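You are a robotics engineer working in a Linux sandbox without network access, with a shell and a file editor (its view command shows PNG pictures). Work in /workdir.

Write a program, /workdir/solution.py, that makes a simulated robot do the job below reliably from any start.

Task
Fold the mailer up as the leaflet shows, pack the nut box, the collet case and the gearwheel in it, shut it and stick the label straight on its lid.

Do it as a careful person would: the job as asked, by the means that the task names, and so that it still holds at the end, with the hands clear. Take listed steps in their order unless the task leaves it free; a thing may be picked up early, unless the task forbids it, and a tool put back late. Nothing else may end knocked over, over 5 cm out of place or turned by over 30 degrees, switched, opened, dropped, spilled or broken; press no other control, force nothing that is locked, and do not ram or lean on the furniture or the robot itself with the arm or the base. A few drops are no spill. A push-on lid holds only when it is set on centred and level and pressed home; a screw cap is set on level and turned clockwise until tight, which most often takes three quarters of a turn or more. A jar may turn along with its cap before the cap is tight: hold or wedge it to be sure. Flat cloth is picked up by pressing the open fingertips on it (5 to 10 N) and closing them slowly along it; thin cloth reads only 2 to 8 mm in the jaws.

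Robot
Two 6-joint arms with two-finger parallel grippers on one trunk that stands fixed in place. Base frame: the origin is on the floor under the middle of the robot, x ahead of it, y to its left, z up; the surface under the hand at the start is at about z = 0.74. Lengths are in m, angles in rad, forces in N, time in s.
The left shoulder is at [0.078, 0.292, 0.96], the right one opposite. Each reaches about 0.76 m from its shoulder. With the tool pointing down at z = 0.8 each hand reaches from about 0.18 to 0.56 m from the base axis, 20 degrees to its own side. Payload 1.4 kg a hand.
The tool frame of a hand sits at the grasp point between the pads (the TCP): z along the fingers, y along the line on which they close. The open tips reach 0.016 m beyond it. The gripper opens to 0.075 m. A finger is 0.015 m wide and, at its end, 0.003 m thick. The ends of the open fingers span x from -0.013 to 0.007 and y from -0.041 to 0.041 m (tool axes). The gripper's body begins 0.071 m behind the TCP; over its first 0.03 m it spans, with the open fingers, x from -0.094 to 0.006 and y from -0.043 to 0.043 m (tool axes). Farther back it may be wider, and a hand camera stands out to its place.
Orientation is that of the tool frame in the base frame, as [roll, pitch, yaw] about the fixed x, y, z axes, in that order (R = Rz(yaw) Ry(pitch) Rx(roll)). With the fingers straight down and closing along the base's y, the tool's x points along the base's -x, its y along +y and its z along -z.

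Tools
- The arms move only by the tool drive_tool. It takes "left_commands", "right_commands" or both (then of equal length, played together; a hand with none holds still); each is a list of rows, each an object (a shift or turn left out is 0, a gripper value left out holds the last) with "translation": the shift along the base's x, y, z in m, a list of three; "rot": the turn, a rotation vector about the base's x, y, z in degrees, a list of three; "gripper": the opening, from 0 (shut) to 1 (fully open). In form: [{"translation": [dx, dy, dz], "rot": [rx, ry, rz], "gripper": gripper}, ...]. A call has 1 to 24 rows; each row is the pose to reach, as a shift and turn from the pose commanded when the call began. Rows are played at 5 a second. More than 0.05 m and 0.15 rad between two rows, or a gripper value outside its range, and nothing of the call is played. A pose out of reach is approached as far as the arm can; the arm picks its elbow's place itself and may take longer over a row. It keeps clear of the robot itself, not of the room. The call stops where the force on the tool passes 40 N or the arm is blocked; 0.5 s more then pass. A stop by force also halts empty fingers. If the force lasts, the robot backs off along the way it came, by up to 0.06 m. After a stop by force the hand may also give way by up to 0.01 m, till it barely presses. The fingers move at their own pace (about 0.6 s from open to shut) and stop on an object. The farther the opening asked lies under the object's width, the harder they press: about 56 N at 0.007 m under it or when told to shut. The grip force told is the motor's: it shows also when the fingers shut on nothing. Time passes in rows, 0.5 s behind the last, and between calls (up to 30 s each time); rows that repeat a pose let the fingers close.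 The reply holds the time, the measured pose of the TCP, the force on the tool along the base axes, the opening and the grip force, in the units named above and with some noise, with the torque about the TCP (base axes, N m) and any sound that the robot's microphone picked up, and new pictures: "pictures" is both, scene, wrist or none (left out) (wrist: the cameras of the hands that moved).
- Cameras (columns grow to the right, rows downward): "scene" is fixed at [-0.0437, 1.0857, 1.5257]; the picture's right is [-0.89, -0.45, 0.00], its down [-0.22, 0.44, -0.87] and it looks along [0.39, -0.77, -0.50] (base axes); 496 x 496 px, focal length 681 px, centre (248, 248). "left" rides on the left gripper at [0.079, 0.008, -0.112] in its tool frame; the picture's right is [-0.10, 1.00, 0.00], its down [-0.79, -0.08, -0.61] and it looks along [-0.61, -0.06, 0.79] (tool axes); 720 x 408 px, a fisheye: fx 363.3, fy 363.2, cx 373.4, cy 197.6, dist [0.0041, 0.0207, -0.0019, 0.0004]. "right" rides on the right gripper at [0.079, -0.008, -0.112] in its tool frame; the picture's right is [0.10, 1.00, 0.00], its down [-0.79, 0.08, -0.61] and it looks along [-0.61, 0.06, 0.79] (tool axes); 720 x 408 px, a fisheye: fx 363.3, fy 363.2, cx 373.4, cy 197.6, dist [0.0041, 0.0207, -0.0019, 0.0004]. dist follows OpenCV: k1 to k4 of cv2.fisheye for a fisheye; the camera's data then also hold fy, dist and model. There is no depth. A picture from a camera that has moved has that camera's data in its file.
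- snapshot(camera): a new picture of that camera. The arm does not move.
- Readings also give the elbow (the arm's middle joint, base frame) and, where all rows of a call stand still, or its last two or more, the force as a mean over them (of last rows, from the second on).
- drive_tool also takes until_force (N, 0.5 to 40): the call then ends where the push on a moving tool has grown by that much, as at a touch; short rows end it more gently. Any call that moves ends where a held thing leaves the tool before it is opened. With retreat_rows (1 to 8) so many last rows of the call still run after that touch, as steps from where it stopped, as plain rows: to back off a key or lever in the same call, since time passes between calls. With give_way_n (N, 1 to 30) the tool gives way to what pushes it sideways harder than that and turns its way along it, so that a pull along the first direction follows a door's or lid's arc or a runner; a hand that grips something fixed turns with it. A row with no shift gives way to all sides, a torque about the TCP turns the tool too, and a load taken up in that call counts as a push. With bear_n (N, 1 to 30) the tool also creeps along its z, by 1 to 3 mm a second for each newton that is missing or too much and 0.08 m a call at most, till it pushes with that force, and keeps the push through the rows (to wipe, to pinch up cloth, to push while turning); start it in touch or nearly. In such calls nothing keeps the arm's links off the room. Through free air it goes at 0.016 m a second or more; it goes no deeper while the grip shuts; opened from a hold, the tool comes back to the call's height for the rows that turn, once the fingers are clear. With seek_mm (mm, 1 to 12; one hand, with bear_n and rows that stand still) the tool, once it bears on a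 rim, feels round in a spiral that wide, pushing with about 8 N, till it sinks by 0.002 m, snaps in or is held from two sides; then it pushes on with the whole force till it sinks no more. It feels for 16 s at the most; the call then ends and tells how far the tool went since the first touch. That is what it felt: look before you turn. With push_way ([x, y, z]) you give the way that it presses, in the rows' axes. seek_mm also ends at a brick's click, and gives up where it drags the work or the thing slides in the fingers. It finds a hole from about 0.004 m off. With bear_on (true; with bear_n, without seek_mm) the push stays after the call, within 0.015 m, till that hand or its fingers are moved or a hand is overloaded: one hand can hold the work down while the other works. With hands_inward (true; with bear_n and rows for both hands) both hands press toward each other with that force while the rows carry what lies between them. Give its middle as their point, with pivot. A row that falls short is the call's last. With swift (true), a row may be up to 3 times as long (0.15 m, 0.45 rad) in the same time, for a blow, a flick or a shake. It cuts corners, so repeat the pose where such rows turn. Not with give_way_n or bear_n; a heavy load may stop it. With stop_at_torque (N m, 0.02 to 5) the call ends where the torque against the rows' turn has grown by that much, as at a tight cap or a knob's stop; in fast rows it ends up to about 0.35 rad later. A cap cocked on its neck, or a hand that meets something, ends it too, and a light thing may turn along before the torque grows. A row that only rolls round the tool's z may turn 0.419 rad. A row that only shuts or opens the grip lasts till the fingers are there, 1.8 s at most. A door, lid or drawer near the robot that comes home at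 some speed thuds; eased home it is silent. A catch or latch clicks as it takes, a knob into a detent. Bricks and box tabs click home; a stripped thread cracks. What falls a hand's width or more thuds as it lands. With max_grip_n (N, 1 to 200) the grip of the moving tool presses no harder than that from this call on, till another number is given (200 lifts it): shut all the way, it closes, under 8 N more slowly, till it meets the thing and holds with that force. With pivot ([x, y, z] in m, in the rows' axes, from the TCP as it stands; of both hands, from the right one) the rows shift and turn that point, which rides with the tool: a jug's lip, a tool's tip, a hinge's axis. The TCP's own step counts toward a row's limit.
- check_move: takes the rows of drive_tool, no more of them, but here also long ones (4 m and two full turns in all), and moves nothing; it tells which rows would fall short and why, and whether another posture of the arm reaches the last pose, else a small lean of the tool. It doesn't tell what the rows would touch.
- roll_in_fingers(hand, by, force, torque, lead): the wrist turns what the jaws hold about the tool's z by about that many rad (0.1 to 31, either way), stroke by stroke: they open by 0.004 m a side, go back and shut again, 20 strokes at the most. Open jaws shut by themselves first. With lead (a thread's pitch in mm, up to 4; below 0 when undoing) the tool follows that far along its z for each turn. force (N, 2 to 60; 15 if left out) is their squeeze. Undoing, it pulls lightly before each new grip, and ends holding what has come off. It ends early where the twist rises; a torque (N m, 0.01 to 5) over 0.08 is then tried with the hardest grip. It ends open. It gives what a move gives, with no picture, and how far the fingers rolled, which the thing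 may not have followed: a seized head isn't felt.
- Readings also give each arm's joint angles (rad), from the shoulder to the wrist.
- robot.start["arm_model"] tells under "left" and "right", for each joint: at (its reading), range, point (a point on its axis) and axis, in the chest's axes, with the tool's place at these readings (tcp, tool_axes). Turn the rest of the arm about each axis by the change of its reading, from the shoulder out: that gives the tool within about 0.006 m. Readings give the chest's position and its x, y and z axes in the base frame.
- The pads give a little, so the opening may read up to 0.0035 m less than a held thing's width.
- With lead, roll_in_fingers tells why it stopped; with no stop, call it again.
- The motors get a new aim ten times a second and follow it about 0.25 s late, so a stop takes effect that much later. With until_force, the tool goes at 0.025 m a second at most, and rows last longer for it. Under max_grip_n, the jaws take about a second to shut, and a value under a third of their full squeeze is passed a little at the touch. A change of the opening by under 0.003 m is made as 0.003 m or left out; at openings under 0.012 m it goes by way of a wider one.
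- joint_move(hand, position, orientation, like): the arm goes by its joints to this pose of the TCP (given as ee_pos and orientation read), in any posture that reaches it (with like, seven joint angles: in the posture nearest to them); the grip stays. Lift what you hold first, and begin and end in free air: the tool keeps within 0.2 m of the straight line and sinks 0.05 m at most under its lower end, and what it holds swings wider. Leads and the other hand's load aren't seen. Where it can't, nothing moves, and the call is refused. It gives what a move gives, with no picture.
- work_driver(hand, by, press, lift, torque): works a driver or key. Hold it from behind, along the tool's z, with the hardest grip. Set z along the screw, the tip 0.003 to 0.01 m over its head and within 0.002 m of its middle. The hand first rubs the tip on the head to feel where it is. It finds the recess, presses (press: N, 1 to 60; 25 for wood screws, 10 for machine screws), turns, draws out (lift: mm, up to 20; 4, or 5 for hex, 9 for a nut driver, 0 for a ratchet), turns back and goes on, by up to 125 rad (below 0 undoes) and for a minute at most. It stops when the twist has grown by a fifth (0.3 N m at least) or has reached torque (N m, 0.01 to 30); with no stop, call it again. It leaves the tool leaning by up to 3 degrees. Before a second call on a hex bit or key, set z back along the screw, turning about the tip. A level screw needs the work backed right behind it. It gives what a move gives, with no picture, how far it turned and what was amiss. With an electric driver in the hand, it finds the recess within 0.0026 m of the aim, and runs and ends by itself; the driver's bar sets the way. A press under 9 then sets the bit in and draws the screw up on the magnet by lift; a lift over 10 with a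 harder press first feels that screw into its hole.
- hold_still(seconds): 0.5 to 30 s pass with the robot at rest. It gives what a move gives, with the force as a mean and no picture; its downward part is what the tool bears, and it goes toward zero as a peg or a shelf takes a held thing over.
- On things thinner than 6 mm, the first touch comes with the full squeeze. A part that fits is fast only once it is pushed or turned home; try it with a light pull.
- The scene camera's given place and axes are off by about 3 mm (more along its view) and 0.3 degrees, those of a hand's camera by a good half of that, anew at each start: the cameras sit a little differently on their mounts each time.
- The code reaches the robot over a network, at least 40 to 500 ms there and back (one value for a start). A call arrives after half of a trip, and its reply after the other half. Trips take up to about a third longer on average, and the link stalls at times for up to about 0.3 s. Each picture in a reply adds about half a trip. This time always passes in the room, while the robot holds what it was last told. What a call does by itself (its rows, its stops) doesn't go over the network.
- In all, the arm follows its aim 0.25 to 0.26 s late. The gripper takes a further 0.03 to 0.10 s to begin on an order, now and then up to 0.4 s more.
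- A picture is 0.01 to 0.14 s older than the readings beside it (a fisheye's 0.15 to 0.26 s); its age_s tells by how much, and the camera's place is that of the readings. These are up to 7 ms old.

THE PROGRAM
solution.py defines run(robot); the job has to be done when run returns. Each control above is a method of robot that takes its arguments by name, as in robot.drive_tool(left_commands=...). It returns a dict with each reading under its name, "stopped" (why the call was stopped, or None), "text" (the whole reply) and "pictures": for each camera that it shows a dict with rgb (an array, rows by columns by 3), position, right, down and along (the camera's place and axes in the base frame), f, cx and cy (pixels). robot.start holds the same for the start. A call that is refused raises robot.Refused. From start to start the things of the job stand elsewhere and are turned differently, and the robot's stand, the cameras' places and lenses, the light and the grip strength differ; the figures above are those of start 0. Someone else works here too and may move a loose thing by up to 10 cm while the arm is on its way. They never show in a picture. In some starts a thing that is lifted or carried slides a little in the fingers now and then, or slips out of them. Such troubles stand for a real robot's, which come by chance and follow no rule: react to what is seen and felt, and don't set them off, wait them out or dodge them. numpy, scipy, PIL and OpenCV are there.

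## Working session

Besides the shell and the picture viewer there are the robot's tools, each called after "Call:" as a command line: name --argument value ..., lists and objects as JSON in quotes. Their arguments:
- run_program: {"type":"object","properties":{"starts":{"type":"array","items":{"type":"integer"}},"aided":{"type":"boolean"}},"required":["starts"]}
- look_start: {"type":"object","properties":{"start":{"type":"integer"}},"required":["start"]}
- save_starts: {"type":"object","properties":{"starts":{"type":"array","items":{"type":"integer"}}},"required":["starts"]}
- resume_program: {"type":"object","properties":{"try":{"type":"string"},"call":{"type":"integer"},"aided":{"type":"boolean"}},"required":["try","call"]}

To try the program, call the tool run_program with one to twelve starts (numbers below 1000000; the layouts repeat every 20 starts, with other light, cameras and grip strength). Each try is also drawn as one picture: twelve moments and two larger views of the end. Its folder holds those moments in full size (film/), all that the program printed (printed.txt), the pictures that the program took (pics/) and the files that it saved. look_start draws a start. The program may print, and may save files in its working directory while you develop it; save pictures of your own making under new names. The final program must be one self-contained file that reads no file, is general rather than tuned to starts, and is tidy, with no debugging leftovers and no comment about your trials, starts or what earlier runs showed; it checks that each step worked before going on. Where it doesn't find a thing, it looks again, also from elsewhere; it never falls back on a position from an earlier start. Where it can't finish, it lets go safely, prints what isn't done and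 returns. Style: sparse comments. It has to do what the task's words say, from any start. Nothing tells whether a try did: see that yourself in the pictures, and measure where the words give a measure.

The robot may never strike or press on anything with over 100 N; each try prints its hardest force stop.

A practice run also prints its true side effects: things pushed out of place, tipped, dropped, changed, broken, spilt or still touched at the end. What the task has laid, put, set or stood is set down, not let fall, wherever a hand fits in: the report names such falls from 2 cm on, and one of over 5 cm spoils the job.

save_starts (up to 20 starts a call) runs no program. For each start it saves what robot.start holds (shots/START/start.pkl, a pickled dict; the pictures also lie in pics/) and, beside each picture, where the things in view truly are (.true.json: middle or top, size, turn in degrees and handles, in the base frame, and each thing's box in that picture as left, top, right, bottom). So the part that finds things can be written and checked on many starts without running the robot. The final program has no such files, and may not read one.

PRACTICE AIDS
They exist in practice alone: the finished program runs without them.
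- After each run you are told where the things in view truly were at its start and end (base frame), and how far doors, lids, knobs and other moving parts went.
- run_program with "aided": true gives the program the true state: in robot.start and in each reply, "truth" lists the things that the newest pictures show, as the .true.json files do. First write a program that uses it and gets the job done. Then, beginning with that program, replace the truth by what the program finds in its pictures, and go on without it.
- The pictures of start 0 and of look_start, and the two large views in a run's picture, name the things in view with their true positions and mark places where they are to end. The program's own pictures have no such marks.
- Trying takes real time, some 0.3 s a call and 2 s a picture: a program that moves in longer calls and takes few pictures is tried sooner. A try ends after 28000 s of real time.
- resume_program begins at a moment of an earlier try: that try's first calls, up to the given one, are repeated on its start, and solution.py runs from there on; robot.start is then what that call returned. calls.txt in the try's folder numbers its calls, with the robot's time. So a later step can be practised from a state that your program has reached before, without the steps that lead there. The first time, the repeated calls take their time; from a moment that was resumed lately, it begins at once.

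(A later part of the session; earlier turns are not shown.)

```bash
cd /workdir/sol; export OMP_NUM_THREADS=1 OPENBLAS_NUM_THREADS=1; ./mk final; python3 lint.py; cp /workdir/solution.py old/final_c.py; mkdir -p old/h; cp p1.py p2.py p3.py p4.py old/h/; diff old/final_b.py old/final_c.py; grep -n -E 'pickle|truth|open\(' /workdir/solution.py
```

```text
attrs never read set()
long []
950c950
< VIEW_TURNS = [(0, 5), (45, 5), (0, 25), (90, 5), (0, -12), (45, 25), (45, -12), (-35, 10), (0, 40)]
---
> VIEW_TURNS = [(0, 5), (45, 5), (0, 25), (90, 5), (0, -12), (45, 25), (45, -12), (-35, 10), (0, 40), (60, 35)]
1094,1095c1094,1098
<     def views_of(self, arm, point, distance, turns=VIEW_TURNS):
<         """Pictures with this point of the room well clear of the fingers, from one free pose after another."""
---
>     def views_of(self, arm, point, distance, turns=VIEW_TURNS, elbow=0):
>         """Pictures with this point of the room well clear of the fingers, from one free pose after another.
> 
>         Poses that bend the elbow less than asked come last.
>         """
1097,1099c1100,1101
<         for yaw, pitch in turns:
<             R = pitched(-arm.side * yaw, pitch)
<             G = pose(point - R @ offset, R)
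---
>         poses = [pose(point - R @ offset, R) for R in (pitched(-arm.side * yaw, pitch) for yaw, pitch in turns)]
>         for G in sorted(poses, key=lambda G: elbow and arm.posture(G)[0][2] < elbow):
1102c1104,1105
<                 yield self.snap(arm)
---
>                 if np.linalg.norm(arm.lag()) < 20:
>                     yield self.snap(arm)
1392,1393c1395,1396
<         """Look where it was last seen, then all over the left half of the bench."""
<         last = self.loose.pop(name, None)
---
>         """Look where it was last seen, then all over the left half of the bench, each time from another side."""
>         last, first = self.loose.pop(name, None), self.failures % 4
1395c1398
<         spots += [([x, self.frame[1, 3] + y, TABLE], 330) for x in (300, 420) for y in (280, 460, 130)]
---
>         spots += [([x, self.frame[1, 3] + y, TABLE], 330) for x in (300, 200, 420) for y in (280, 470, 130, 620)]
1398c1401
<             for view in islice(self.views_of(self.left, point, distance), 1):
---
>             for view in islice(self.views_of(self.left, point, distance, VIEW_TURNS[first:] + VIEW_TURNS[:first]), 1):
1494c1497
<         pitches = 15, 0, 30, -15
---
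>         pitches = 15, 0, 30, -15, -30
1647c1650,1651
<         self.go(arm, G(start, 12), down, hold=1, step=6)
---
>         self.go(arm, G(start, 12, 6), hold=1, step=6)
>         self.go(arm, G(start, 12), down, hold=1, step=1)
2031c2035
<         views = self.views_of(arm, point, 230, turns)
---
>         views = self.views_of(arm, point, 230, turns, elbow=0.7)
2075,2077c2079,2085
<         self.travel(helper, self.tip_at(helper, 25, 10, LID_TOP + 45, -60, 30), hold=0)
<         self.press_lid(helper, 25, 10, 7, 0.5, -60)
<         self.press_lid(helper, -5, 12, 7, 0.5, -60, stay=True)
---
>         self.label = 'on the lid'  # its end clings from here on, so the hand may not rise with it
>         for _ in range(3):
>             with suppress(Trouble):
>                 self.travel(helper, self.tip_at(helper, 25, 10, LID_TOP + 45, -60, 30), hold=0)
>                 self.press_lid(helper, 25, 10, 7, 0.5, -60)
>                 self.press_lid(helper, -5, 12, 7, 0.5, -60, stay=True)
>                 break
2079d2086
<         self.label = 'on the lid'
```

Call:
run_program --starts '[182,175,197,173,168,170,181,165,166,179,171,164]'

```text
start 182: the program ran to its end; ended at 2396 s after 853 calls; force stops 0; side effects: none; picture: runs/146_start182/film.png
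truly, at the start (base frame, m): mailer middle [0.296, -0.203, 0.741], turned -60.0 degrees; nut box middle [0.288, 0.187, 0.748], turned -130.0 degrees; mailer inside top [0.299, -0.201, 0.743], turned -60.0 degrees; collet case middle [0.292, 0.31, 0.748], turned -179.0 degrees; gearwheel middle [0.255, 0.098, 0.748], turned 174.0 degrees; label middle [0.46, -0.38, 0.806], turned -90.0 degrees; mailer left inner wall middle [0.202, -0.042, 0.741], turned to -0.0 degrees (shut 90.0, open 0.0); mailer left back ear middle [0.315, -0.073, 0.741], turned to 0.0 degrees (shut 90.0, open 0.0); mailer left wall top middle [0.219, -0.072, 0.741], turned to -0.0 degrees (shut 90.0, open 0.0); mailer left lid wing middle [0.391, -0.037, 0.741], turned to 0.0 degrees (shut 90.0, open 0.0); mailer left outer wall middle [0.237, -0.103, 0.741], turned to -0.0 degrees (shut 90.0, open 0.0); mailer right outer wall middle [0.354, -0.303, 0.741], turned to -0.0 degrees (shut 90.0, open 0.0); mailer front wall middle [0.223, -0.245, 0.741], turned to 0.0 degrees (shut 90.0, open 0.0); mailer right front ear middle [0.276, -0.333, 0.741], turned to -0.0 degrees (shut 90.0, open 0.0); mailer back wall middle [0.368, -0.161, 0.741], turned to -0.0 degrees (shut 90.0, open 0.0); mailer right wall top middle [0.372, -0.334, 0.741], turned to -0.0 degrees (shut 90.0, open 0.0)
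truly, at the end (base frame, m): label middle [0.398, -0.213, 0.806], turned -87.0 degrees; mailer left wall top middle [0.395, -0.135, 0.807], turned to 87.8 degrees (shut 90.0, open 0.0); mailer right wall top middle [0.399, -0.296, 0.807], turned to 89.1 degrees (shut 90.0, open 0.0); mailer left outer wall middle [0.395, -0.132, 0.774], turned to 89.6 degrees (shut 90.0, open 0.0); mailer right outer wall middle [0.399, -0.299, 0.774], turned to 89.6 degrees (shut 90.0, open 0.0); mailer left inner wall middle [0.395, -0.139, 0.775], turned to 91.5 degrees (shut 90.0, open 0.0); red gear guard middle [0.24, -0.685, 0.765], turned -90.0 degrees; mailer left lid wing middle [0.397, -0.145, 0.78], turned to 94.0 degrees (shut 90.0, open 0.0); mailer right lid wing middle [0.401, -0.288, 0.78], turned to 89.1 degrees (shut 90.0, open 0.0); leaflet middle [0.515, 0.218, 0.873], turned -87.0 degrees; mailer right inner wall middle [0.399, -0.292, 0.775], turned to 90.2 degrees (shut 90.0, open 0.0); mailer lid middle [0.398, -0.216, 0.804], turned to 91.5 degrees (shut 90.0, open 0.0); spindle gear middle [0.35, -0.743, 0.767], turned 0.0 degrees; mailer front wall middle [0.345, -0.217, 0.774], turned to 89.2 degrees (shut 90.0, open 0.0); mailer tuck flap middle [0.348, -0.217, 0.773], turned to 88.1 degrees (shut 90.0, open 0.0); motor module middle [0.14, -0.681, 0.766], turned -90.0 degrees
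truly, parts that move: mailer left inner wall turns from 90 (shut) to 0 (open) degrees: -0 at the start, -0.1 to 154.4 on the way, 91.5 at the end; mailer left back ear turns from 90 (shut) to 0 (open) degrees: 0 at the start, -13.6 to 144.9 on the way, 89.5 at the end; mailer left wall top turns from 90 (shut) to 0 (open) degrees: -0 at the start, -0.1 to 89.6 on the way, 87.8 at the end; mailer left lid wing turns from 90 (shut) to 0 (open) degrees: 0 at the start, 0 to 160.1 on the way, 94 at the end; mailer left outer wall turns from 90 (shut) to 0 (open) degrees: -0 at the start, -0 to 90.4 on the way, 89.6 at the end; mailer right outer wall turns from 90 (shut) to 0 (open) degrees: -0 at the start, -0 to 90.4 on the way, 89.6 at the end; mailer front wall turns from 90 (shut) to 0 (open) degrees: 0 at the start, 0 to 142 on the way, 89.2 at the end; mailer right front ear turns from 90 (shut) to 0 (open) degrees: -0 at the start, -15.7 to 134.4 on the way, 89.4 at the end
The mailer is folded, packed, shut and labelled.

start 175: the program ran to its end; ended at 2207 s after 805 calls; force stops 0; side effects: none; picture: runs/146_start175/film.png
truly, at the start (base frame, m): mailer middle [0.332, -0.126, 0.741], turned -81.0 degrees; nut box middle [0.331, 0.133, 0.748], turned 179.0 degrees; mailer inside top [0.336, -0.126, 0.743], turned -81.0 degrees; collet case middle [0.261, 0.178, 0.748], turned 99.0 degrees; gearwheel middle [0.347, 0.329, 0.748], turned 159.0 degrees; label middle [0.51, -0.33, 0.806], turned -90.0 degrees; mailer front wall middle [0.249, -0.14, 0.741], turned to 0.0 degrees (shut 90.0, open 0.0); mailer back wall middle [0.415, -0.113, 0.741], turned to -0.0 degrees (shut 90.0, open 0.0); mailer left outer wall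 middle [0.313, -0.012, 0.741], turned to -0.0 degrees (shut 90.0, open 0.0); mailer left front ear middle [0.234, -0.038, 0.741], turned to -0.0 degrees (shut 90.0, open 0.0); mailer right outer wall middle [0.351, -0.241, 0.741], turned to -0.0 degrees (shut 90.0, open 0.0); mailer right front ear middle [0.267, -0.241, 0.741], turned to -0.0 degrees (shut 90.0, open 0.0); mailer left back ear middle [0.397, -0.012, 0.741], turned to 0.0 degrees (shut 90.0, open 0.0); mailer right back ear middle [0.43, -0.214, 0.741], turned to 0.0 degrees (shut 90.0, open 0.0); mailer left wall top middle [0.308, 0.024, 0.741], turned to -0.0 degrees (shut 90.0, open 0.0); mailer left inner wall middle [0.302, 0.058, 0.741], turned to -0.0 degrees (shut 90.0, open 0.0)
truly, at the end (base frame, m): label middle [0.402, -0.137, 0.806], turned -90.0 degrees; mailer left wall top middle [0.401, -0.06, 0.807], turned to 89.1 degrees (shut 90.0, open 0.0); mailer right wall top middle [0.403, -0.22, 0.807], turned to 88.9 degrees (shut 90.0, open 0.0); mailer left outer wall middle [0.401, -0.056, 0.774], turned to 89.6 degrees (shut 90.0, open 0.0); mailer right outer wall middle [0.403, -0.223, 0.774], turned to 89.6 degrees (shut 90.0, open 0.0); mailer left inner wall middle [0.401, -0.064, 0.775], turned to 90.2 degrees (shut 90.0, open 0.0); mailer right lid wing middle [0.405, -0.212, 0.78], turned to 89.1 degrees (shut 90.0, open 0.0); mailer right inner wall middle [0.403, -0.216, 0.775], turned to 90.4 degrees (shut 90.0, open 0.0); red gear guard middle [0.29, -0.635, 0.765], turned -90.0 degrees; leaflet middle [0.56, 0.257, 0.873], turned -90.0 degrees; mailer lid middle [0.403, -0.14, 0.804], turned to 91.5 degrees (shut 90.0, open 0.0); motor module middle [0.19, -0.631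, 0.766], turned -90.0 degrees; mailer front wall middle [0.35, -0.141, 0.774], turned to 89.2 degrees (shut 90.0, open 0.0); mailer tuck flap middle [0.353, -0.141, 0.773], turned to 88.1 degrees (shut 90.0, open 0.0); mailer back wall middle [0.453, -0.139, 0.774], turned to 91.2 degrees (shut 90.0, open 0.0); spindle gear middle [0.4, -0.693, 0.767], turned 0.0 degrees
truly, parts that move: mailer front wall turns from 90 (shut) to 0 (open) degrees: 0 at the start, -0.1 to 143.5 on the way, 89.2 at the end; mailer back wall turns from 90 (shut) to 0 (open) degrees: -0 at the start, -0 to 143.9 on the way, 91.2 at the end; mailer left outer wall turns from 90 (shut) to 0 (open) degrees: -0 at the start, -0 to 90.4 on the way, 89.6 at the end; mailer left front ear turns from 90 (shut) to 0 (open) degrees: -0 at the start, -19.5 to 141.5 on the way, 89.4 at the end; mailer right outer wall turns from 90 (shut) to 0 (open) degrees: -0 at the start, -0 to 90.4 on the way, 89.6 at the end; mailer right front ear turns from 90 (shut) to 0 (open) degrees: -0 at the start, -19.5 to 133.1 on the way, 89.4 at the end; mailer left back ear turns from 90 (shut) to 0 (open) degrees: 0 at the start, -17 to 153 on the way, 89.5 at the end; mailer right back ear turns from 90 (shut) to 0 (open) degrees: 0 at the start, -5.2 to 144.8 on the way, 89.5 at the end
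The mailer is folded, packed, shut and labelled.

start 197: the program ran to its end; ended at 2256 s after 836 calls; force stops 0; side effects: none; picture: runs/146_start197/film.png
truly, at the start (base frame, m): mailer middle [0.286, -0.083, 0.741], turned -90.0 degrees; nut box middle [0.355, 0.318, 0.748], turned -62.0 degrees; mailer inside top [0.29, -0.084, 0.743], turned -90.0 degrees; collet case middle [0.208, 0.142, 0.748], turned -105.0 degrees; gearwheel middle [0.31, 0.181, 0.748], turned -172.0 degrees; label middle [0.46, -0.33, 0.806], turned -90.0 degrees; mailer left inner wall middle [0.287, 0.103, 0.741], turned to -0.0 degrees (shut 90.0, open 0.0); mailer left wall top middle [0.287, 0.068, 0.741], turned to -0.0 degrees (shut 90.0, open 0.0); mailer back wall middle [0.37, -0.084, 0.741], turned to -0.0 degrees (shut 90.0, open 0.0); mailer right outer wall middle [0.285, -0.199, 0.741], turned to -0.0 degrees (shut 90.0, open 0.0); mailer left outer wall middle [0.287, 0.033, 0.741], turned to -0.0 degrees (shut 90.0, open 0.0); mailer right back ear middle [0.368, -0.187, 0.741], turned to 0.0 degrees (shut 90.0, open 0.0); mailer left back ear middle [0.369, 0.019, 0.741], turned to 0.0 degrees (shut 90.0, open 0.0); mailer right wall top middle [0.285, -0.235, 0.741], turned to -0.0 degrees (shut 90.0, open 0.0); mailer front wall middle [0.203, -0.083, 0.741], turned to 0.0 degrees (shut 90.0, open 0.0); mailer right front ear middle [0.203, -0.186, 0.741], turned to -0.0 degrees (shut 90.0, open 0.0)
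truly, at the end (base frame, m): mailer middle [0.383, -0.163, 0.741], turned -88.0 degrees; label middle [0.384, -0.161, 0.806], turned -88.0 degrees; mailer left wall top middle [0.381, -0.083, 0.807], turned to 85.2 degrees (shut 90.0, open 0.0); mailer right wall top middle [0.386, -0.244, 0.807], turned to 89.3 degrees (shut 90.0, open 0.0); mailer left front ear middle [0.351, -0.084, 0.773], turned to 89.4 degrees (shut 90.0, open 0.0); mailer left outer wall middle [0.38, -0.08, 0.774], turned to 89.6 degrees (shut 90.0, open 0.0); red gear guard middle [0.24, -0.635, 0.765], turned -90.0 degrees; mailer right outer wall middle [0.386, -0.247, 0.774], turned to 89.6 degrees (shut 90.0, open 0.0); mailer left lid wing middle [0.382, -0.092, 0.78], turned to 90.3 degrees (shut 90.0, open 0.0); mailer left inner wall middle [0.381, -0.087, 0.775], turned to 94.1 degrees (shut 90.0, open 0.0); mailer right lid wing middle [0.387, -0.236, 0.78], turned to 89.1 degrees (shut 90.0, open 0.0); mailer right inner wall middle [0.385, -0.24, 0.775], turned to 90.0 degrees (shut 90.0, open 0.0); leaflet middle [0.526, 0.258, 0.873], turned -94.0 degrees; mailer lid middle [0.383, -0.163, 0.804], turned to 91.5 degrees (shut 90.0, open 0.0); motor module middle [0.14, -0.631, 0.766], turned -90.0 degrees; mailer front wall middle [0.331, -0.165, 0.774], turned to 89.2 degrees (shut 90.0, open 0.0)
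truly, parts that move: mailer left inner wall turns from 90 (shut) to 0 (open) degrees: -0 at the start, -0.1 to 154.7 on the way, 94.1 at the end; mailer left wall top turns from 90 (shut) to 0 (open) degrees: -0 at the start, -1.1 to 85.7 on the way, 85.2 at the end; mailer back wall turns from 90 (shut) to 0 (open) degrees: -0 at the start, -0 to 143.3 on the way, 91.2 at the end; mailer right outer wall turns from 90 (shut) to 0 (open) degrees: -0 at the start, -0 to 90.4 on the way, 89.6 at the end; mailer left outer wall turns from 90 (shut) to 0 (open) degrees: -0 at the start, -0.1 to 90.4 on the way, 89.6 at the end; mailer right back ear turns from 90 (shut) to 0 (open) degrees: 0 at the start, -14.8 to 143 on the way, 89.5 at the end; mailer left back ear turns from 90 (shut) to 0 (open) degrees: 0 at the start, -14.8 to 149.7 on the way, 89.5 at the end; mailer right wall top turns from 90 (shut) to 0 (open) degrees: -0 at the start, -0.2 to 91.7 on the way, 89.3 at the end
The mailer is folded, packed, shut and labelled.

start 173: the program ran to its end; ended at 2227 s after 732 calls; force stops 0; side effects: none; picture: runs/146_start173/film.png
truly, at the start (base frame, m): mailer middle [0.369, -0.182, 0.741], turned -73.0 degrees; nut box middle [0.38, 0.228, 0.748], turned -13.0 degrees; mailer inside top [0.373, -0.181, 0.743], turned -73.0 degrees; collet case middle [0.452, 0.144, 0.748], turned 104.0 degrees; gearwheel middle [0.428, 0.311, 0.748], turned -2.0 degrees; label middle [0.56, -0.38, 0.806], turned -90.0 degrees; mailer left inner wall middle [0.314, -0.004, 0.741], turned to -0.0 degrees (shut 90.0, open 0.0); mailer left wall top middle [0.324, -0.037, 0.741], turned to -0.0 degrees (shut 90.0, open 0.0); mailer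 left outer wall middle [0.335, -0.072, 0.741], turned to -0.0 degrees (shut 90.0, open 0.0); mailer left front ear middle [0.26, -0.109, 0.741], turned to -0.0 degrees (shut 90.0, open 0.0); mailer left back ear middle [0.418, -0.06, 0.741], turned to 0.0 degrees (shut 90.0, open 0.0); mailer front wall middle [0.29, -0.207, 0.741], turned to 0.0 degrees (shut 90.0, open 0.0); mailer left lid wing middle [0.5, -0.042, 0.741], turned to 0.0 degrees (shut 90.0, open 0.0); mailer back wall middle [0.45, -0.157, 0.741], turned to -0.0 degrees (shut 90.0, open 0.0); mailer right front ear middle [0.321, -0.305, 0.741], turned to -0.0 degrees (shut 90.0, open 0.0); leaflet middle [0.632, 0.204, 0.873], turned -88.0 degrees
truly, at the end (base frame, m): mailer middle [0.384, -0.164, 0.741], turned -89.0 degrees; label middle [0.386, -0.161, 0.806], turned -88.0 degrees; mailer right wall top middle [0.385, -0.245, 0.807], turned to 89.3 degrees (shut 90.0, open 0.0); mailer left wall top middle [0.382, -0.084, 0.807], turned to 89.7 degrees (shut 90.0, open 0.0); mailer left front ear middle [0.353, -0.085, 0.773], turned to 89.4 degrees (shut 90.0, open 0.0); mailer right outer wall middle [0.385, -0.248, 0.774], turned to 89.6 degrees (shut 90.0, open 0.0); mailer left outer wall middle [0.382, -0.081, 0.774], turned to 89.6 degrees (shut 90.0, open 0.0); mailer right lid wing middle [0.387, -0.236, 0.78], turned to 91.2 degrees (shut 90.0, open 0.0); mailer right inner wall middle [0.385, -0.241, 0.775], turned to 90.0 degrees (shut 90.0, open 0.0); mailer left inner wall middle [0.382, -0.088, 0.775], turned to 89.7 degrees (shut 90.0, open 0.0); mailer left lid wing middle [0.384, -0.095, 0.781], turned to 95.2 degrees (shut 90.0, open 0.0); red gear guard middle [0.34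, -0.684, 0.765], turned -90.0 degrees; mailer lid middle [0.384, -0.164, 0.804], turned to 91.5 degrees (shut 90.0, open 0.0); mailer front wall middle [0.332, -0.165, 0.774], turned to 89.2 degrees (shut 90.0, open 0.0); mailer tuck flap middle [0.335, -0.165, 0.773], turned to 88.1 degrees (shut 90.0, open 0.0); motor module middle [0.24, -0.681, 0.766], turned -90.0 degrees
truly, parts that move: mailer left inner wall turns from 90 (shut) to 0 (open) degrees: -0 at the start, -0 to 154.6 on the way, 89.7 at the end; mailer left wall top turns from 90 (shut) to 0 (open) degrees: -0 at the start, -0.7 to 91 on the way, 89.7 at the end; mailer left outer wall turns from 90 (shut) to 0 (open) degrees: -0 at the start, -0 to 90.4 on the way, 89.6 at the end; mailer left front ear turns from 90 (shut) to 0 (open) degrees: -0 at the start, -22.4 to 139.6 on the way, 89.4 at the end; mailer left back ear turns from 90 (shut) to 0 (open) degrees: 0 at the start, -13.8 to 143.7 on the way, 89.5 at the end; mailer front wall turns from 90 (shut) to 0 (open) degrees: 0 at the start, 0 to 144.6 on the way, 89.2 at the end; mailer left lid wing turns from 90 (shut) to 0 (open) degrees: 0 at the start, 0 to 161.7 on the way, 95.2 at the end; mailer back wall turns from 90 (shut) to 0 (open) degrees: -0 at the start, -0 to 142.8 on the way, 91.2 at the end
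The mailer is folded, packed, shut and labelled.

start 168: the program ran to its end; ended at 1947 s after 709 calls; force stops 0; side effects: none; picture: runs/146_start168/film.png
truly, at the start (base frame, m): mailer middle [0.376, -0.141, 0.741], turned -81.0 degrees; nut box middle [0.44, 0.167, 0.748], turned -107.0 degrees; mailer inside top [0.38, -0.14, 0.743], turned -81.0 degrees; collet case middle [0.338, 0.378, 0.748], turned -127.0 degrees; gearwheel middle [0.311, 0.197, 0.748], turned -37.0 degrees; label middle [0.51, -0.33, 0.806], turned -90.0 degrees; mailer front wall middle [0.293, -0.154, 0.741], turned to 0.0 degrees (shut 90.0, open 0.0); mailer right front ear middle [0.31, -0.255, 0.741], turned to -0.0 degrees (shut 90.0, open 0.0); mailer right outer wall middle [0.394, -0.255, 0.741], turned to -0.0 degrees (shut 90.0, open 0.0); mailer right wall top middle [0.4, -0.291, 0.741], turned to -0.0 degrees (shut 90.0, open 0.0); mailer back wall middle [0.459, -0.128, 0.741], turned to -0.0 degrees (shut 90.0, open 0.0); mailer left inner wall middle [0.346, 0.043, 0.741], turned to -0.0 degrees (shut 90.0, open 0.0); mailer right back ear middle [0.473, -0.229, 0.741], turned to 0.0 degrees (shut 90.0, open 0.0); mailer left front ear middle [0.278, -0.053, 0.741], turned to -0.0 degrees (shut 90.0, open 0.0); mailer left outer wall middle [0.357, -0.026, 0.741], turned to -0.0 degrees (shut 90.0, open 0.0); mailer right inner wall middle [0.405, -0.325, 0.741], turned to -0.0 degrees (shut 90.0, open 0.0)
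truly, at the end (base frame, m): label middle [0.374, -0.118, 0.806], turned -90.0 degrees; mailer left wall top middle [0.379, -0.04, 0.807], turned to 89.2 degrees (shut 90.0, open 0.0); mailer right wall top middle [0.373, -0.201, 0.807], turned to 88.9 degrees (shut 90.0, open 0.0); mailer left outer wall middle [0.379, -0.037, 0.774], turned to 89.6 degrees (shut 90.0, open 0.0); mailer right outer wall middle [0.373, -0.204, 0.774], turned to 89.6 degrees (shut 90.0, open 0.0); mailer left inner wall middle [0.379, -0.044, 0.775], turned to 90.2 degrees (shut 90.0, open 0.0); mailer right lid wing middle [0.375, -0.193, 0.78], turned to 89.1 degrees (shut 90.0, open 0.0); mailer right inner wall middle [0.373, -0.197, 0.775], turned to 90.5 degrees (shut 90.0, open 0.0); red gear guard middle [0.29, -0.635, 0.765], turned -90.0 degrees; leaflet middle [0.584, 0.255, 0.873], turned -90.0 degrees; mailer lid middle [0.376, -0.121, 0.804], turned to 91.5 degrees (shut 90.0, open 0.0); mailer front wall middle [0.324, -0.119, 0.774], turned to 89.2 degrees (shut 90.0, open 0.0); mailer tuck flap middle [0.327, -0.119, 0.773], turned to 88.1 degrees (shut 90.0, open 0.0); motor module middle [0.19, -0.631, 0.766], turned -90.0 degrees; mailer back wall middle [0.427, -0.122, 0.774], turned to 91.2 degrees (shut 90.0, open 0.0); spindle gear middle [0.4, -0.693, 0.767], turned 0.0 degrees
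truly, parts that move: mailer front wall turns from 90 (shut) to 0 (open) degrees: 0 at the start, 0 to 140.1 on the way, 89.2 at the end; mailer right front ear turns from 90 (shut) to 0 (open) degrees: -0 at the start, -11.3 to 137 on the way, 89.4 at the end; mailer right outer wall turns from 90 (shut) to 0 (open) degrees: -0 at the start, -0 to 90.4 on the way, 89.6 at the end; mailer right wall top turns from 90 (shut) to 0 (open) degrees: -0 at the start, -0 to 91.4 on the way, 88.9 at the end; mailer back wall turns from 90 (shut) to 0 (open) degrees: -0 at the start, -0.1 to 147.4 on the way, 91.2 at the end; mailer left inner wall turns from 90 (shut) to 0 (open) degrees: -0 at the start, -0.1 to 154.4 on the way, 90.2 at the end; mailer right back ear turns from 90 (shut) to 0 (open) degrees: 0 at the start, -26.4 to 140.5 on the way, 89.5 at the end; mailer left front ear turns from 90 (shut) to 0 (open) degrees: -0 at the start, -10.7 to 138 on the way, 89.4 at the end
The mailer is folded, packed, shut and labelled.

start 170: the program ran to its end; ended at 2148 s after 792 calls; force stops 1, the hardest at 40 N; side effects: none; picture: runs/146_start170/film.png
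truly, at the start (base frame, m): mailer middle [0.282, 0.015, 0.741], turned -116.0 degrees; nut box middle [0.24, 0.485, 0.748], turned -72.0 degrees; mailer inside top [0.286, 0.013, 0.743], turned -116.0 degrees; collet case middle [0.284, 0.282, 0.748], turned -121.0 degrees; gearwheel middle [0.379, 0.378, 0.748], turned 174.0 degrees; label middle [0.46, -0.23, 0.806], turned -90.0 degrees; mailer right outer wall middle [0.231, -0.089, 0.741], turned to -0.0 degrees (shut 90.0, open 0.0); mailer back wall middle [0.358, -0.022, 0.741], turned to -0.0 degrees (shut 90.0, open 0.0); leaflet middle [0.536, 0.361, 0.873], turned -88.0 degrees; mailer right back ear middle [0.311, -0.114, 0.741], turned to 0.0 degrees (shut 90.0, open 0.0); mailer front wall middle [0.207, 0.052, 0.741], turned to 0.0 degrees (shut 90.0, open 0.0); mailer right wall top middle [0.215, -0.121, 0.741], turned to -0.0 degrees (shut 90.0, open 0.0); mailer right front ear middle [0.163, -0.041, 0.741], turned to -0.0 degrees (shut 90.0, open 0.0); mailer right inner wall middle [0.2, -0.153, 0.741], turned to -0.0 degrees (shut 90.0, open 0.0); mailer lid middle [0.432, -0.059, 0.741], turned to -0.0 degrees (shut 90.0, open 0.0); mailer left outer wall middle [0.333, 0.119, 0.741], turned to -0.0 degrees (shut 90.0, open 0.0)
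truly, at the end (base frame, m): label middle [0.394, -0.058, 0.806], turned -88.0 degrees; mailer right wall top middle [0.394, -0.143, 0.807], turned to 89.4 degrees (shut 90.0, open 0.0); mailer left wall top middle [0.389, 0.018, 0.807], turned to 90.0 degrees (shut 90.0, open 0.0); mailer right outer wall middle [0.394, -0.146, 0.774], turned to 89.6 degrees (shut 90.0, open 0.0); mailer left outer wall middle [0.389, 0.021, 0.774], turned to 89.6 degrees (shut 90.0, open 0.0); mailer right lid wing middle [0.395, -0.134, 0.78], turned to 91.0 degrees (shut 90.0, open 0.0); mailer right inner wall middle [0.394, -0.139, 0.775], turned to 89.9 degrees (shut 90.0, open 0.0); mailer left inner wall middle [0.389, 0.014, 0.775], turned to 89.4 degrees (shut 90.0, open 0.0); red gear guard middle [0.24, -0.534, 0.765], turned -90.0 degrees; leaflet middle [0.536, 0.361, 0.873], turned -88.0 degrees; mailer lid middle [0.392, -0.063, 0.804], turned to 91.5 degrees (shut 90.0, open 0.0); mailer front wall middle [0.34, -0.064, 0.774], turned to 89.2 degrees (shut 90.0, open 0.0); mailer tuck flap middle [0.343, -0.064, 0.773], turned to 88.1 degrees (shut 90.0, open 0.0); spindle gear middle [0.35, -0.593, 0.767], turned 0.0 degrees; motor module middle [0.14, -0.531, 0.766], turned -90.0 degrees; mailer back wall middle [0.442, -0.061, 0.774], turned to 91.2 degrees (shut 90.0, open 0.0)
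truly, parts that move: mailer right outer wall turns from 90 (shut) to 0 (open) degrees: -0 at the start, -0 to 90.4 on the way, 89.6 at the end; mailer back wall turns from 90 (shut) to 0 (open) degrees: -0 at the start, -0 to 142.1 on the way, 91.2 at the end; mailer right back ear turns from 90 (shut) to 0 (open) degrees: 0 at the start, -0.8 to 148.1 on the way, 89.5 at the end; mailer front wall turns from 90 (shut) to 0 (open) degrees: 0 at the start, 0 to 139.3 on the way, 89.2 at the end; mailer right wall top turns from 90 (shut) to 0 (open) degrees: -0 at the start, -0 to 91.9 on the way, 89.4 at the end; mailer right front ear turns from 90 (shut) to 0 (open) degrees: -0 at the start, -9.7 to 132.8 on the way, 89.4 at the end; mailer right inner wall turns from 90 (shut) to 0 (open) degrees: -0 at the start, -0 to 154.3 on the way, 89.9 at the end; mailer lid turns from 90 (shut) to 0 (open) degrees: -0 at the start, -3.6 to 91.5 on the way, 91.5 at the end
The mailer is folded, packed, shut and labelled.

start 181: the program ran to its end; ended at 2087 s after 732 calls; force stops 0; side effects: none; picture: runs/146_start181/film.png
truly, at the start (base frame, m): mailer middle [0.35, -0.121, 0.741], turned -98.0 degrees; nut box middle [0.367, 0.202, 0.748], turned -23.0 degrees; mailer inside top [0.354, -0.122, 0.743], turned -98.0 degrees; collet case middle [0.317, 0.358, 0.748], turned 49.0 degrees; gearwheel middle [0.278, 0.154, 0.748], turned -135.0 degrees; label middle [0.51, -0.33, 0.806], turned -90.0 degrees; mailer left inner wall middle [0.376, 0.064, 0.741], turned to -0.0 degrees (shut 90.0, open 0.0); mailer left wall top middle [0.371, 0.029, 0.741], turned to -0.0 degrees (shut 90.0, open 0.0); mailer left front ear middle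 [0.283, -0.008, 0.741], turned to -0.0 degrees (shut 90.0, open 0.0); mailer left outer wall middle [0.366, -0.006, 0.741], turned to -0.0 degrees (shut 90.0, open 0.0); mailer front wall middle [0.268, -0.109, 0.741], turned to 0.0 degrees (shut 90.0, open 0.0); mailer right front ear middle [0.254, -0.211, 0.741], turned to -0.0 degrees (shut 90.0, open 0.0); mailer right outer wall middle [0.334, -0.236, 0.741], turned to -0.0 degrees (shut 90.0, open 0.0); mailer right wall top middle [0.329, -0.271, 0.741], turned to -0.0 degrees (shut 90.0, open 0.0); mailer left back ear middle [0.446, -0.031, 0.741], turned to 0.0 degrees (shut 90.0, open 0.0); mailer back wall middle [0.434, -0.133, 0.741], turned to -0.0 degrees (shut 90.0, open 0.0)
truly, at the end (base frame, m): label middle [0.39, -0.127, 0.806], turned -88.0 degrees; mailer left wall top middle [0.388, -0.05, 0.807], turned to 89.8 degrees (shut 90.0, open 0.0); mailer right wall top middle [0.392, -0.211, 0.807], turned to 89.0 degrees (shut 90.0, open 0.0); mailer left outer wall middle [0.388, -0.047, 0.774], turned to 89.6 degrees (shut 90.0, open 0.0); mailer right outer wall middle [0.392, -0.214, 0.774], turned to 89.6 degrees (shut 90.0, open 0.0); mailer left lid wing middle [0.39, -0.059, 0.78], turned to 90.8 degrees (shut 90.0, open 0.0); mailer left inner wall middle [0.388, -0.054, 0.775], turned to 89.5 degrees (shut 90.0, open 0.0); mailer right lid wing middle [0.394, -0.202, 0.78], turned to 90.2 degrees (shut 90.0, open 0.0); mailer right inner wall middle [0.392, -0.207, 0.775], turned to 90.3 degrees (shut 90.0, open 0.0); red gear guard middle [0.29, -0.634, 0.765], turned -90.0 degrees; mailer lid middle [0.39, -0.131, 0.804], turned to 91.5 degrees (shut 90.0, open 0.0); leaflet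 middle [0.589, 0.254, 0.873], turned -92.0 degrees; mailer front wall middle [0.338, -0.132, 0.774], turned to 89.2 degrees (shut 90.0, open 0.0); mailer tuck flap middle [0.341, -0.132, 0.773], turned to 88.1 degrees (shut 90.0, open 0.0); motor module middle [0.19, -0.631, 0.766], turned -90.0 degrees; mailer back wall middle [0.441, -0.129, 0.774], turned to 91.2 degrees (shut 90.0, open 0.0)
truly, parts that move: mailer left inner wall turns from 90 (shut) to 0 (open) degrees: -0 at the start, -0 to 154.5 on the way, 89.5 at the end; mailer left wall top turns from 90 (shut) to 0 (open) degrees: -0 at the start, -0.1 to 90.7 on the way, 89.8 at the end; mailer left front ear turns from 90 (shut) to 0 (open) degrees: -0 at the start, -22.1 to 141.5 on the way, 89.4 at the end; mailer left outer wall turns from 90 (shut) to 0 (open) degrees: -0 at the start, -0 to 90.4 on the way, 89.6 at the end; mailer front wall turns from 90 (shut) to 0 (open) degrees: 0 at the start, 0 to 144.4 on the way, 89.2 at the end; mailer right front ear turns from 90 (shut) to 0 (open) degrees: -0 at the start, -22.1 to 134 on the way, 89.4 at the end; mailer right outer wall turns from 90 (shut) to 0 (open) degrees: -0 at the start, -0 to 90.4 on the way, 89.6 at the end; mailer right wall top turns from 90 (shut) to 0 (open) degrees: -0 at the start, -0 to 91.8 on the way, 89 at the end
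The mailer is folded, packed, shut and labelled.

start 165: the program ran to its end; ended at 2174 s after 754 calls; force stops 0; side effects: none; picture: runs/146_start165/film.png
truly, at the start (base frame, m): mailer middle [0.337, 0.044, 0.741], turned -88.0 degrees; nut box middle [0.216, 0.332, 0.748], turned 170.0 degrees; mailer inside top [0.341, 0.044, 0.743], turned -88.0 degrees; collet case middle [0.333, 0.468, 0.748], turned 109.0 degrees; gearwheel middle [0.373, 0.391, 0.748], turned 47.0 degrees; label middle [0.46, -0.18, 0.806], turned -90.0 degrees; mailer front wall middle [0.253, 0.041, 0.741], turned to 0.0 degrees (shut 90.0, open 0.0); mailer right front ear middle [0.257, -0.061, 0.741], turned to -0.0 degrees (shut 90.0, open 0.0); mailer right outer wall middle [0.34, -0.072, 0.741], turned to -0.0 degrees (shut 90.0, open 0.0); mailer right wall top middle [0.341, -0.108, 0.741], turned to -0.0 degrees (shut 90.0, open 0.0); mailer left inner wall middle [0.332, 0.23, 0.741], turned to -0.0 degrees (shut 90.0, open 0.0); mailer left front ear middle [0.252, 0.144, 0.741], turned to -0.0 degrees (shut 90.0, open 0.0); mailer right inner wall middle [0.342, -0.143, 0.741], turned to -0.0 degrees (shut 90.0, open 0.0); mailer back wall middle [0.421, 0.046, 0.741], turned to -0.0 degrees (shut 90.0, open 0.0); mailer right back ear middle [0.422, -0.057, 0.741], turned to 0.0 degrees (shut 90.0, open 0.0); mailer left wall top middle [0.333, 0.195, 0.741], turned to -0.0 degrees (shut 90.0, open 0.0)
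truly, at the end (base frame, m): label middle [0.371, -0.01, 0.806], turned -90.0 degrees; mailer left wall top middle [0.372, 0.067, 0.807], turned to 89.5 degrees (shut 90.0, open 0.0); mailer right wall top middle [0.372, -0.093, 0.807], turned to 89.4 degrees (shut 90.0, open 0.0); mailer left outer wall middle [0.372, 0.071, 0.774], turned to 89.6 degrees (shut 90.0, open 0.0); red gear guard middle [0.24, -0.485, 0.765], turned -90.0 degrees; mailer right outer wall middle [0.372, -0.096, 0.774], turned to 89.6 degrees (shut 90.0, open 0.0); mailer right lid wing middle [0.373, -0.085, 0.78], turned to 89.4 degrees (shut 90.0, open 0.0); mailer left inner wall middle [0.372, 0.064, 0.775], turned to 89.9 degrees (shut 90.0, open 0.0); mailer left lid wing middle [0.374, 0.058, 0.78], turned to 93.3 degrees (shut 90.0, open 0.0); mailer right inner wall middle [0.372, -0.089, 0.775], turned to 89.9 degrees (shut 90.0, open 0.0); leaflet middle [0.534, 0.405, 0.873], turned -90.0 degrees; mailer lid middle [0.372, -0.013, 0.804], turned to 91.5 degrees (shut 90.0, open 0.0); motor module middle [0.14, -0.481, 0.766], turned -90.0 degrees; mailer front wall middle [0.32, -0.013, 0.774], turned to 89.2 degrees (shut 90.0, open 0.0); spindle gear middle [0.35, -0.543, 0.767], turned 0.0 degrees; mailer tuck flap middle [0.323, -0.013, 0.773], turned to 88.1 degrees (shut 90.0, open 0.0)
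truly, parts that move: mailer front wall turns from 90 (shut) to 0 (open) degrees: 0 at the start, 0 to 135.7 on the way, 89.2 at the end; mailer right front ear turns from 90 (shut) to 0 (open) degrees: -0 at the start, -1.9 to 135.4 on the way, 89.4 at the end; mailer right outer wall turns from 90 (shut) to 0 (open) degrees: -0 at the start, -0 to 90.4 on the way, 89.6 at the end; mailer right wall top turns from 90 (shut) to 0 (open) degrees: -0 at the start, -0 to 92.4 on the way, 89.4 at the end; mailer left inner wall turns from 90 (shut) to 0 (open) degrees: -0 at the start, -0 to 154.7 on the way, 89.9 at the end; mailer left front ear turns from 90 (shut) to 0 (open) degrees: -0 at the start, -2.5 to 144.6 on the way, 89.4 at the end; mailer right inner wall turns from 90 (shut) to 0 (open) degrees: -0 at the start, -0 to 154.2 on the way, 89.9 at the end; mailer back wall turns from 90 (shut) to 0 (open) degrees: -0 at the start, -0 to 146.3 on the way, 91.2 at the end
The mailer is folded, packed, shut and labelled.

start 166: the program ran to its end; ended at 2004 s after 730 calls; force stops 0; side effects: none; picture: runs/146_start166/film.png
truly, at the start (base frame, m): mailer middle [0.452, -0.025, 0.741], turned -99.0 degrees; nut box middle [0.472, 0.337, 0.748], turned 110.0 degrees; mailer inside top [0.456, -0.025, 0.743], turned -99.0 degrees; collet case middle [0.377, 0.195, 0.748], turned -77.0 degrees; gearwheel middle [0.388, 0.279, 0.748], turned 157.0 degrees; label middle [0.61, -0.28, 0.806], turned -90.0 degrees; mailer right front ear middle [0.355, -0.114, 0.741], turned to -0.0 degrees (shut 90.0, open 0.0); mailer front wall middle [0.369, -0.012, 0.741], turned to 0.0 degrees (shut 90.0, open 0.0); mailer left front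 ear middle [0.386, 0.089, 0.741], turned to -0.0 degrees (shut 90.0, open 0.0); mailer left inner wall middle [0.481, 0.16, 0.741], turned to -0.0 degrees (shut 90.0, open 0.0); mailer right outer wall middle [0.434, -0.139, 0.741], turned to -0.0 degrees (shut 90.0, open 0.0); mailer right wall top middle [0.429, -0.175, 0.741], turned to -0.0 degrees (shut 90.0, open 0.0); mailer left wall top middle [0.475, 0.125, 0.741], turned to -0.0 degrees (shut 90.0, open 0.0); mailer right inner wall middle [0.423, -0.209, 0.741], turned to -0.0 degrees (shut 90.0, open 0.0); mailer left outer wall middle [0.47, 0.09, 0.741], turned to -0.0 degrees (shut 90.0, open 0.0); mailer right back ear middle [0.518, -0.139, 0.741], turned to 0.0 degrees (shut 90.0, open 0.0)
truly, at the end (base frame, m): label middle [0.389, -0.046, 0.806], turned -86.0 degrees; mailer left wall top middle [0.386, 0.031, 0.807], turned to 83.9 degrees (shut 90.0, open 0.0); mailer right wall top middle [0.389, -0.129, 0.807], turned to 89.6 degrees (shut 90.0, open 0.0); mailer left outer wall middle [0.386, 0.035, 0.774], turned to 89.6 degrees (shut 90.0, open 0.0); mailer right outer wall middle [0.389, -0.132, 0.774], turned to 89.6 degrees (shut 90.0, open 0.0); mailer left inner wall middle [0.386, 0.027, 0.776], turned to 95.5 degrees (shut 90.0, open 0.0); mailer right lid wing middle [0.391, -0.12, 0.78], turned to 91.2 degrees (shut 90.0, open 0.0); mailer right inner wall middle [0.389, -0.125, 0.775], turned to 89.7 degrees (shut 90.0, open 0.0); mailer lid middle [0.388, -0.049, 0.804], turned to 91.5 degrees (shut 90.0, open 0.0); red gear guard middle [0.39, -0.585, 0.765], turned -90.0 degrees; mailer front wall middle [0.336, -0.05, 0.774], turned to 89.2 degrees (shut 90.0, open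 0.0); mailer tuck flap middle [0.339, -0.05, 0.773], turned to 88.1 degrees (shut 90.0, open 0.0); motor module middle [0.29, -0.581, 0.766], turned -90.0 degrees; mailer back wall middle [0.439, -0.048, 0.774], turned to 91.2 degrees (shut 90.0, open 0.0); leaflet middle [0.666, 0.301, 0.873], turned -89.0 degrees; headstock middle [0.319, -0.675, 0.776], turned -90.0 degrees
truly, parts that move: mailer right front ear turns from 90 (shut) to 0 (open) degrees: -0 at the start, -16.9 to 136 on the way, 89.4 at the end; mailer front wall turns from 90 (shut) to 0 (open) degrees: 0 at the start, 0 to 142.5 on the way, 89.2 at the end; mailer left front ear turns from 90 (shut) to 0 (open) degrees: -0 at the start, -16.8 to 143.4 on the way, 89.4 at the end; mailer left inner wall turns from 90 (shut) to 0 (open) degrees: -0 at the start, -0 to 154.3 on the way, 95.5 at the end; mailer right outer wall turns from 90 (shut) to 0 (open) degrees: -0 at the start, -0 to 90.4 on the way, 89.6 at the end; mailer right wall top turns from 90 (shut) to 0 (open) degrees: -0 at the start, -0 to 91.4 on the way, 89.6 at the end; mailer left wall top turns from 90 (shut) to 0 (open) degrees: -0 at the start, -0.1 to 84.9 on the way, 83.9 at the end; mailer right inner wall turns from 90 (shut) to 0 (open) degrees: -0 at the start, -0 to 154.4 on the way, 89.7 at the end
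The mailer is folded, packed, shut and labelled.

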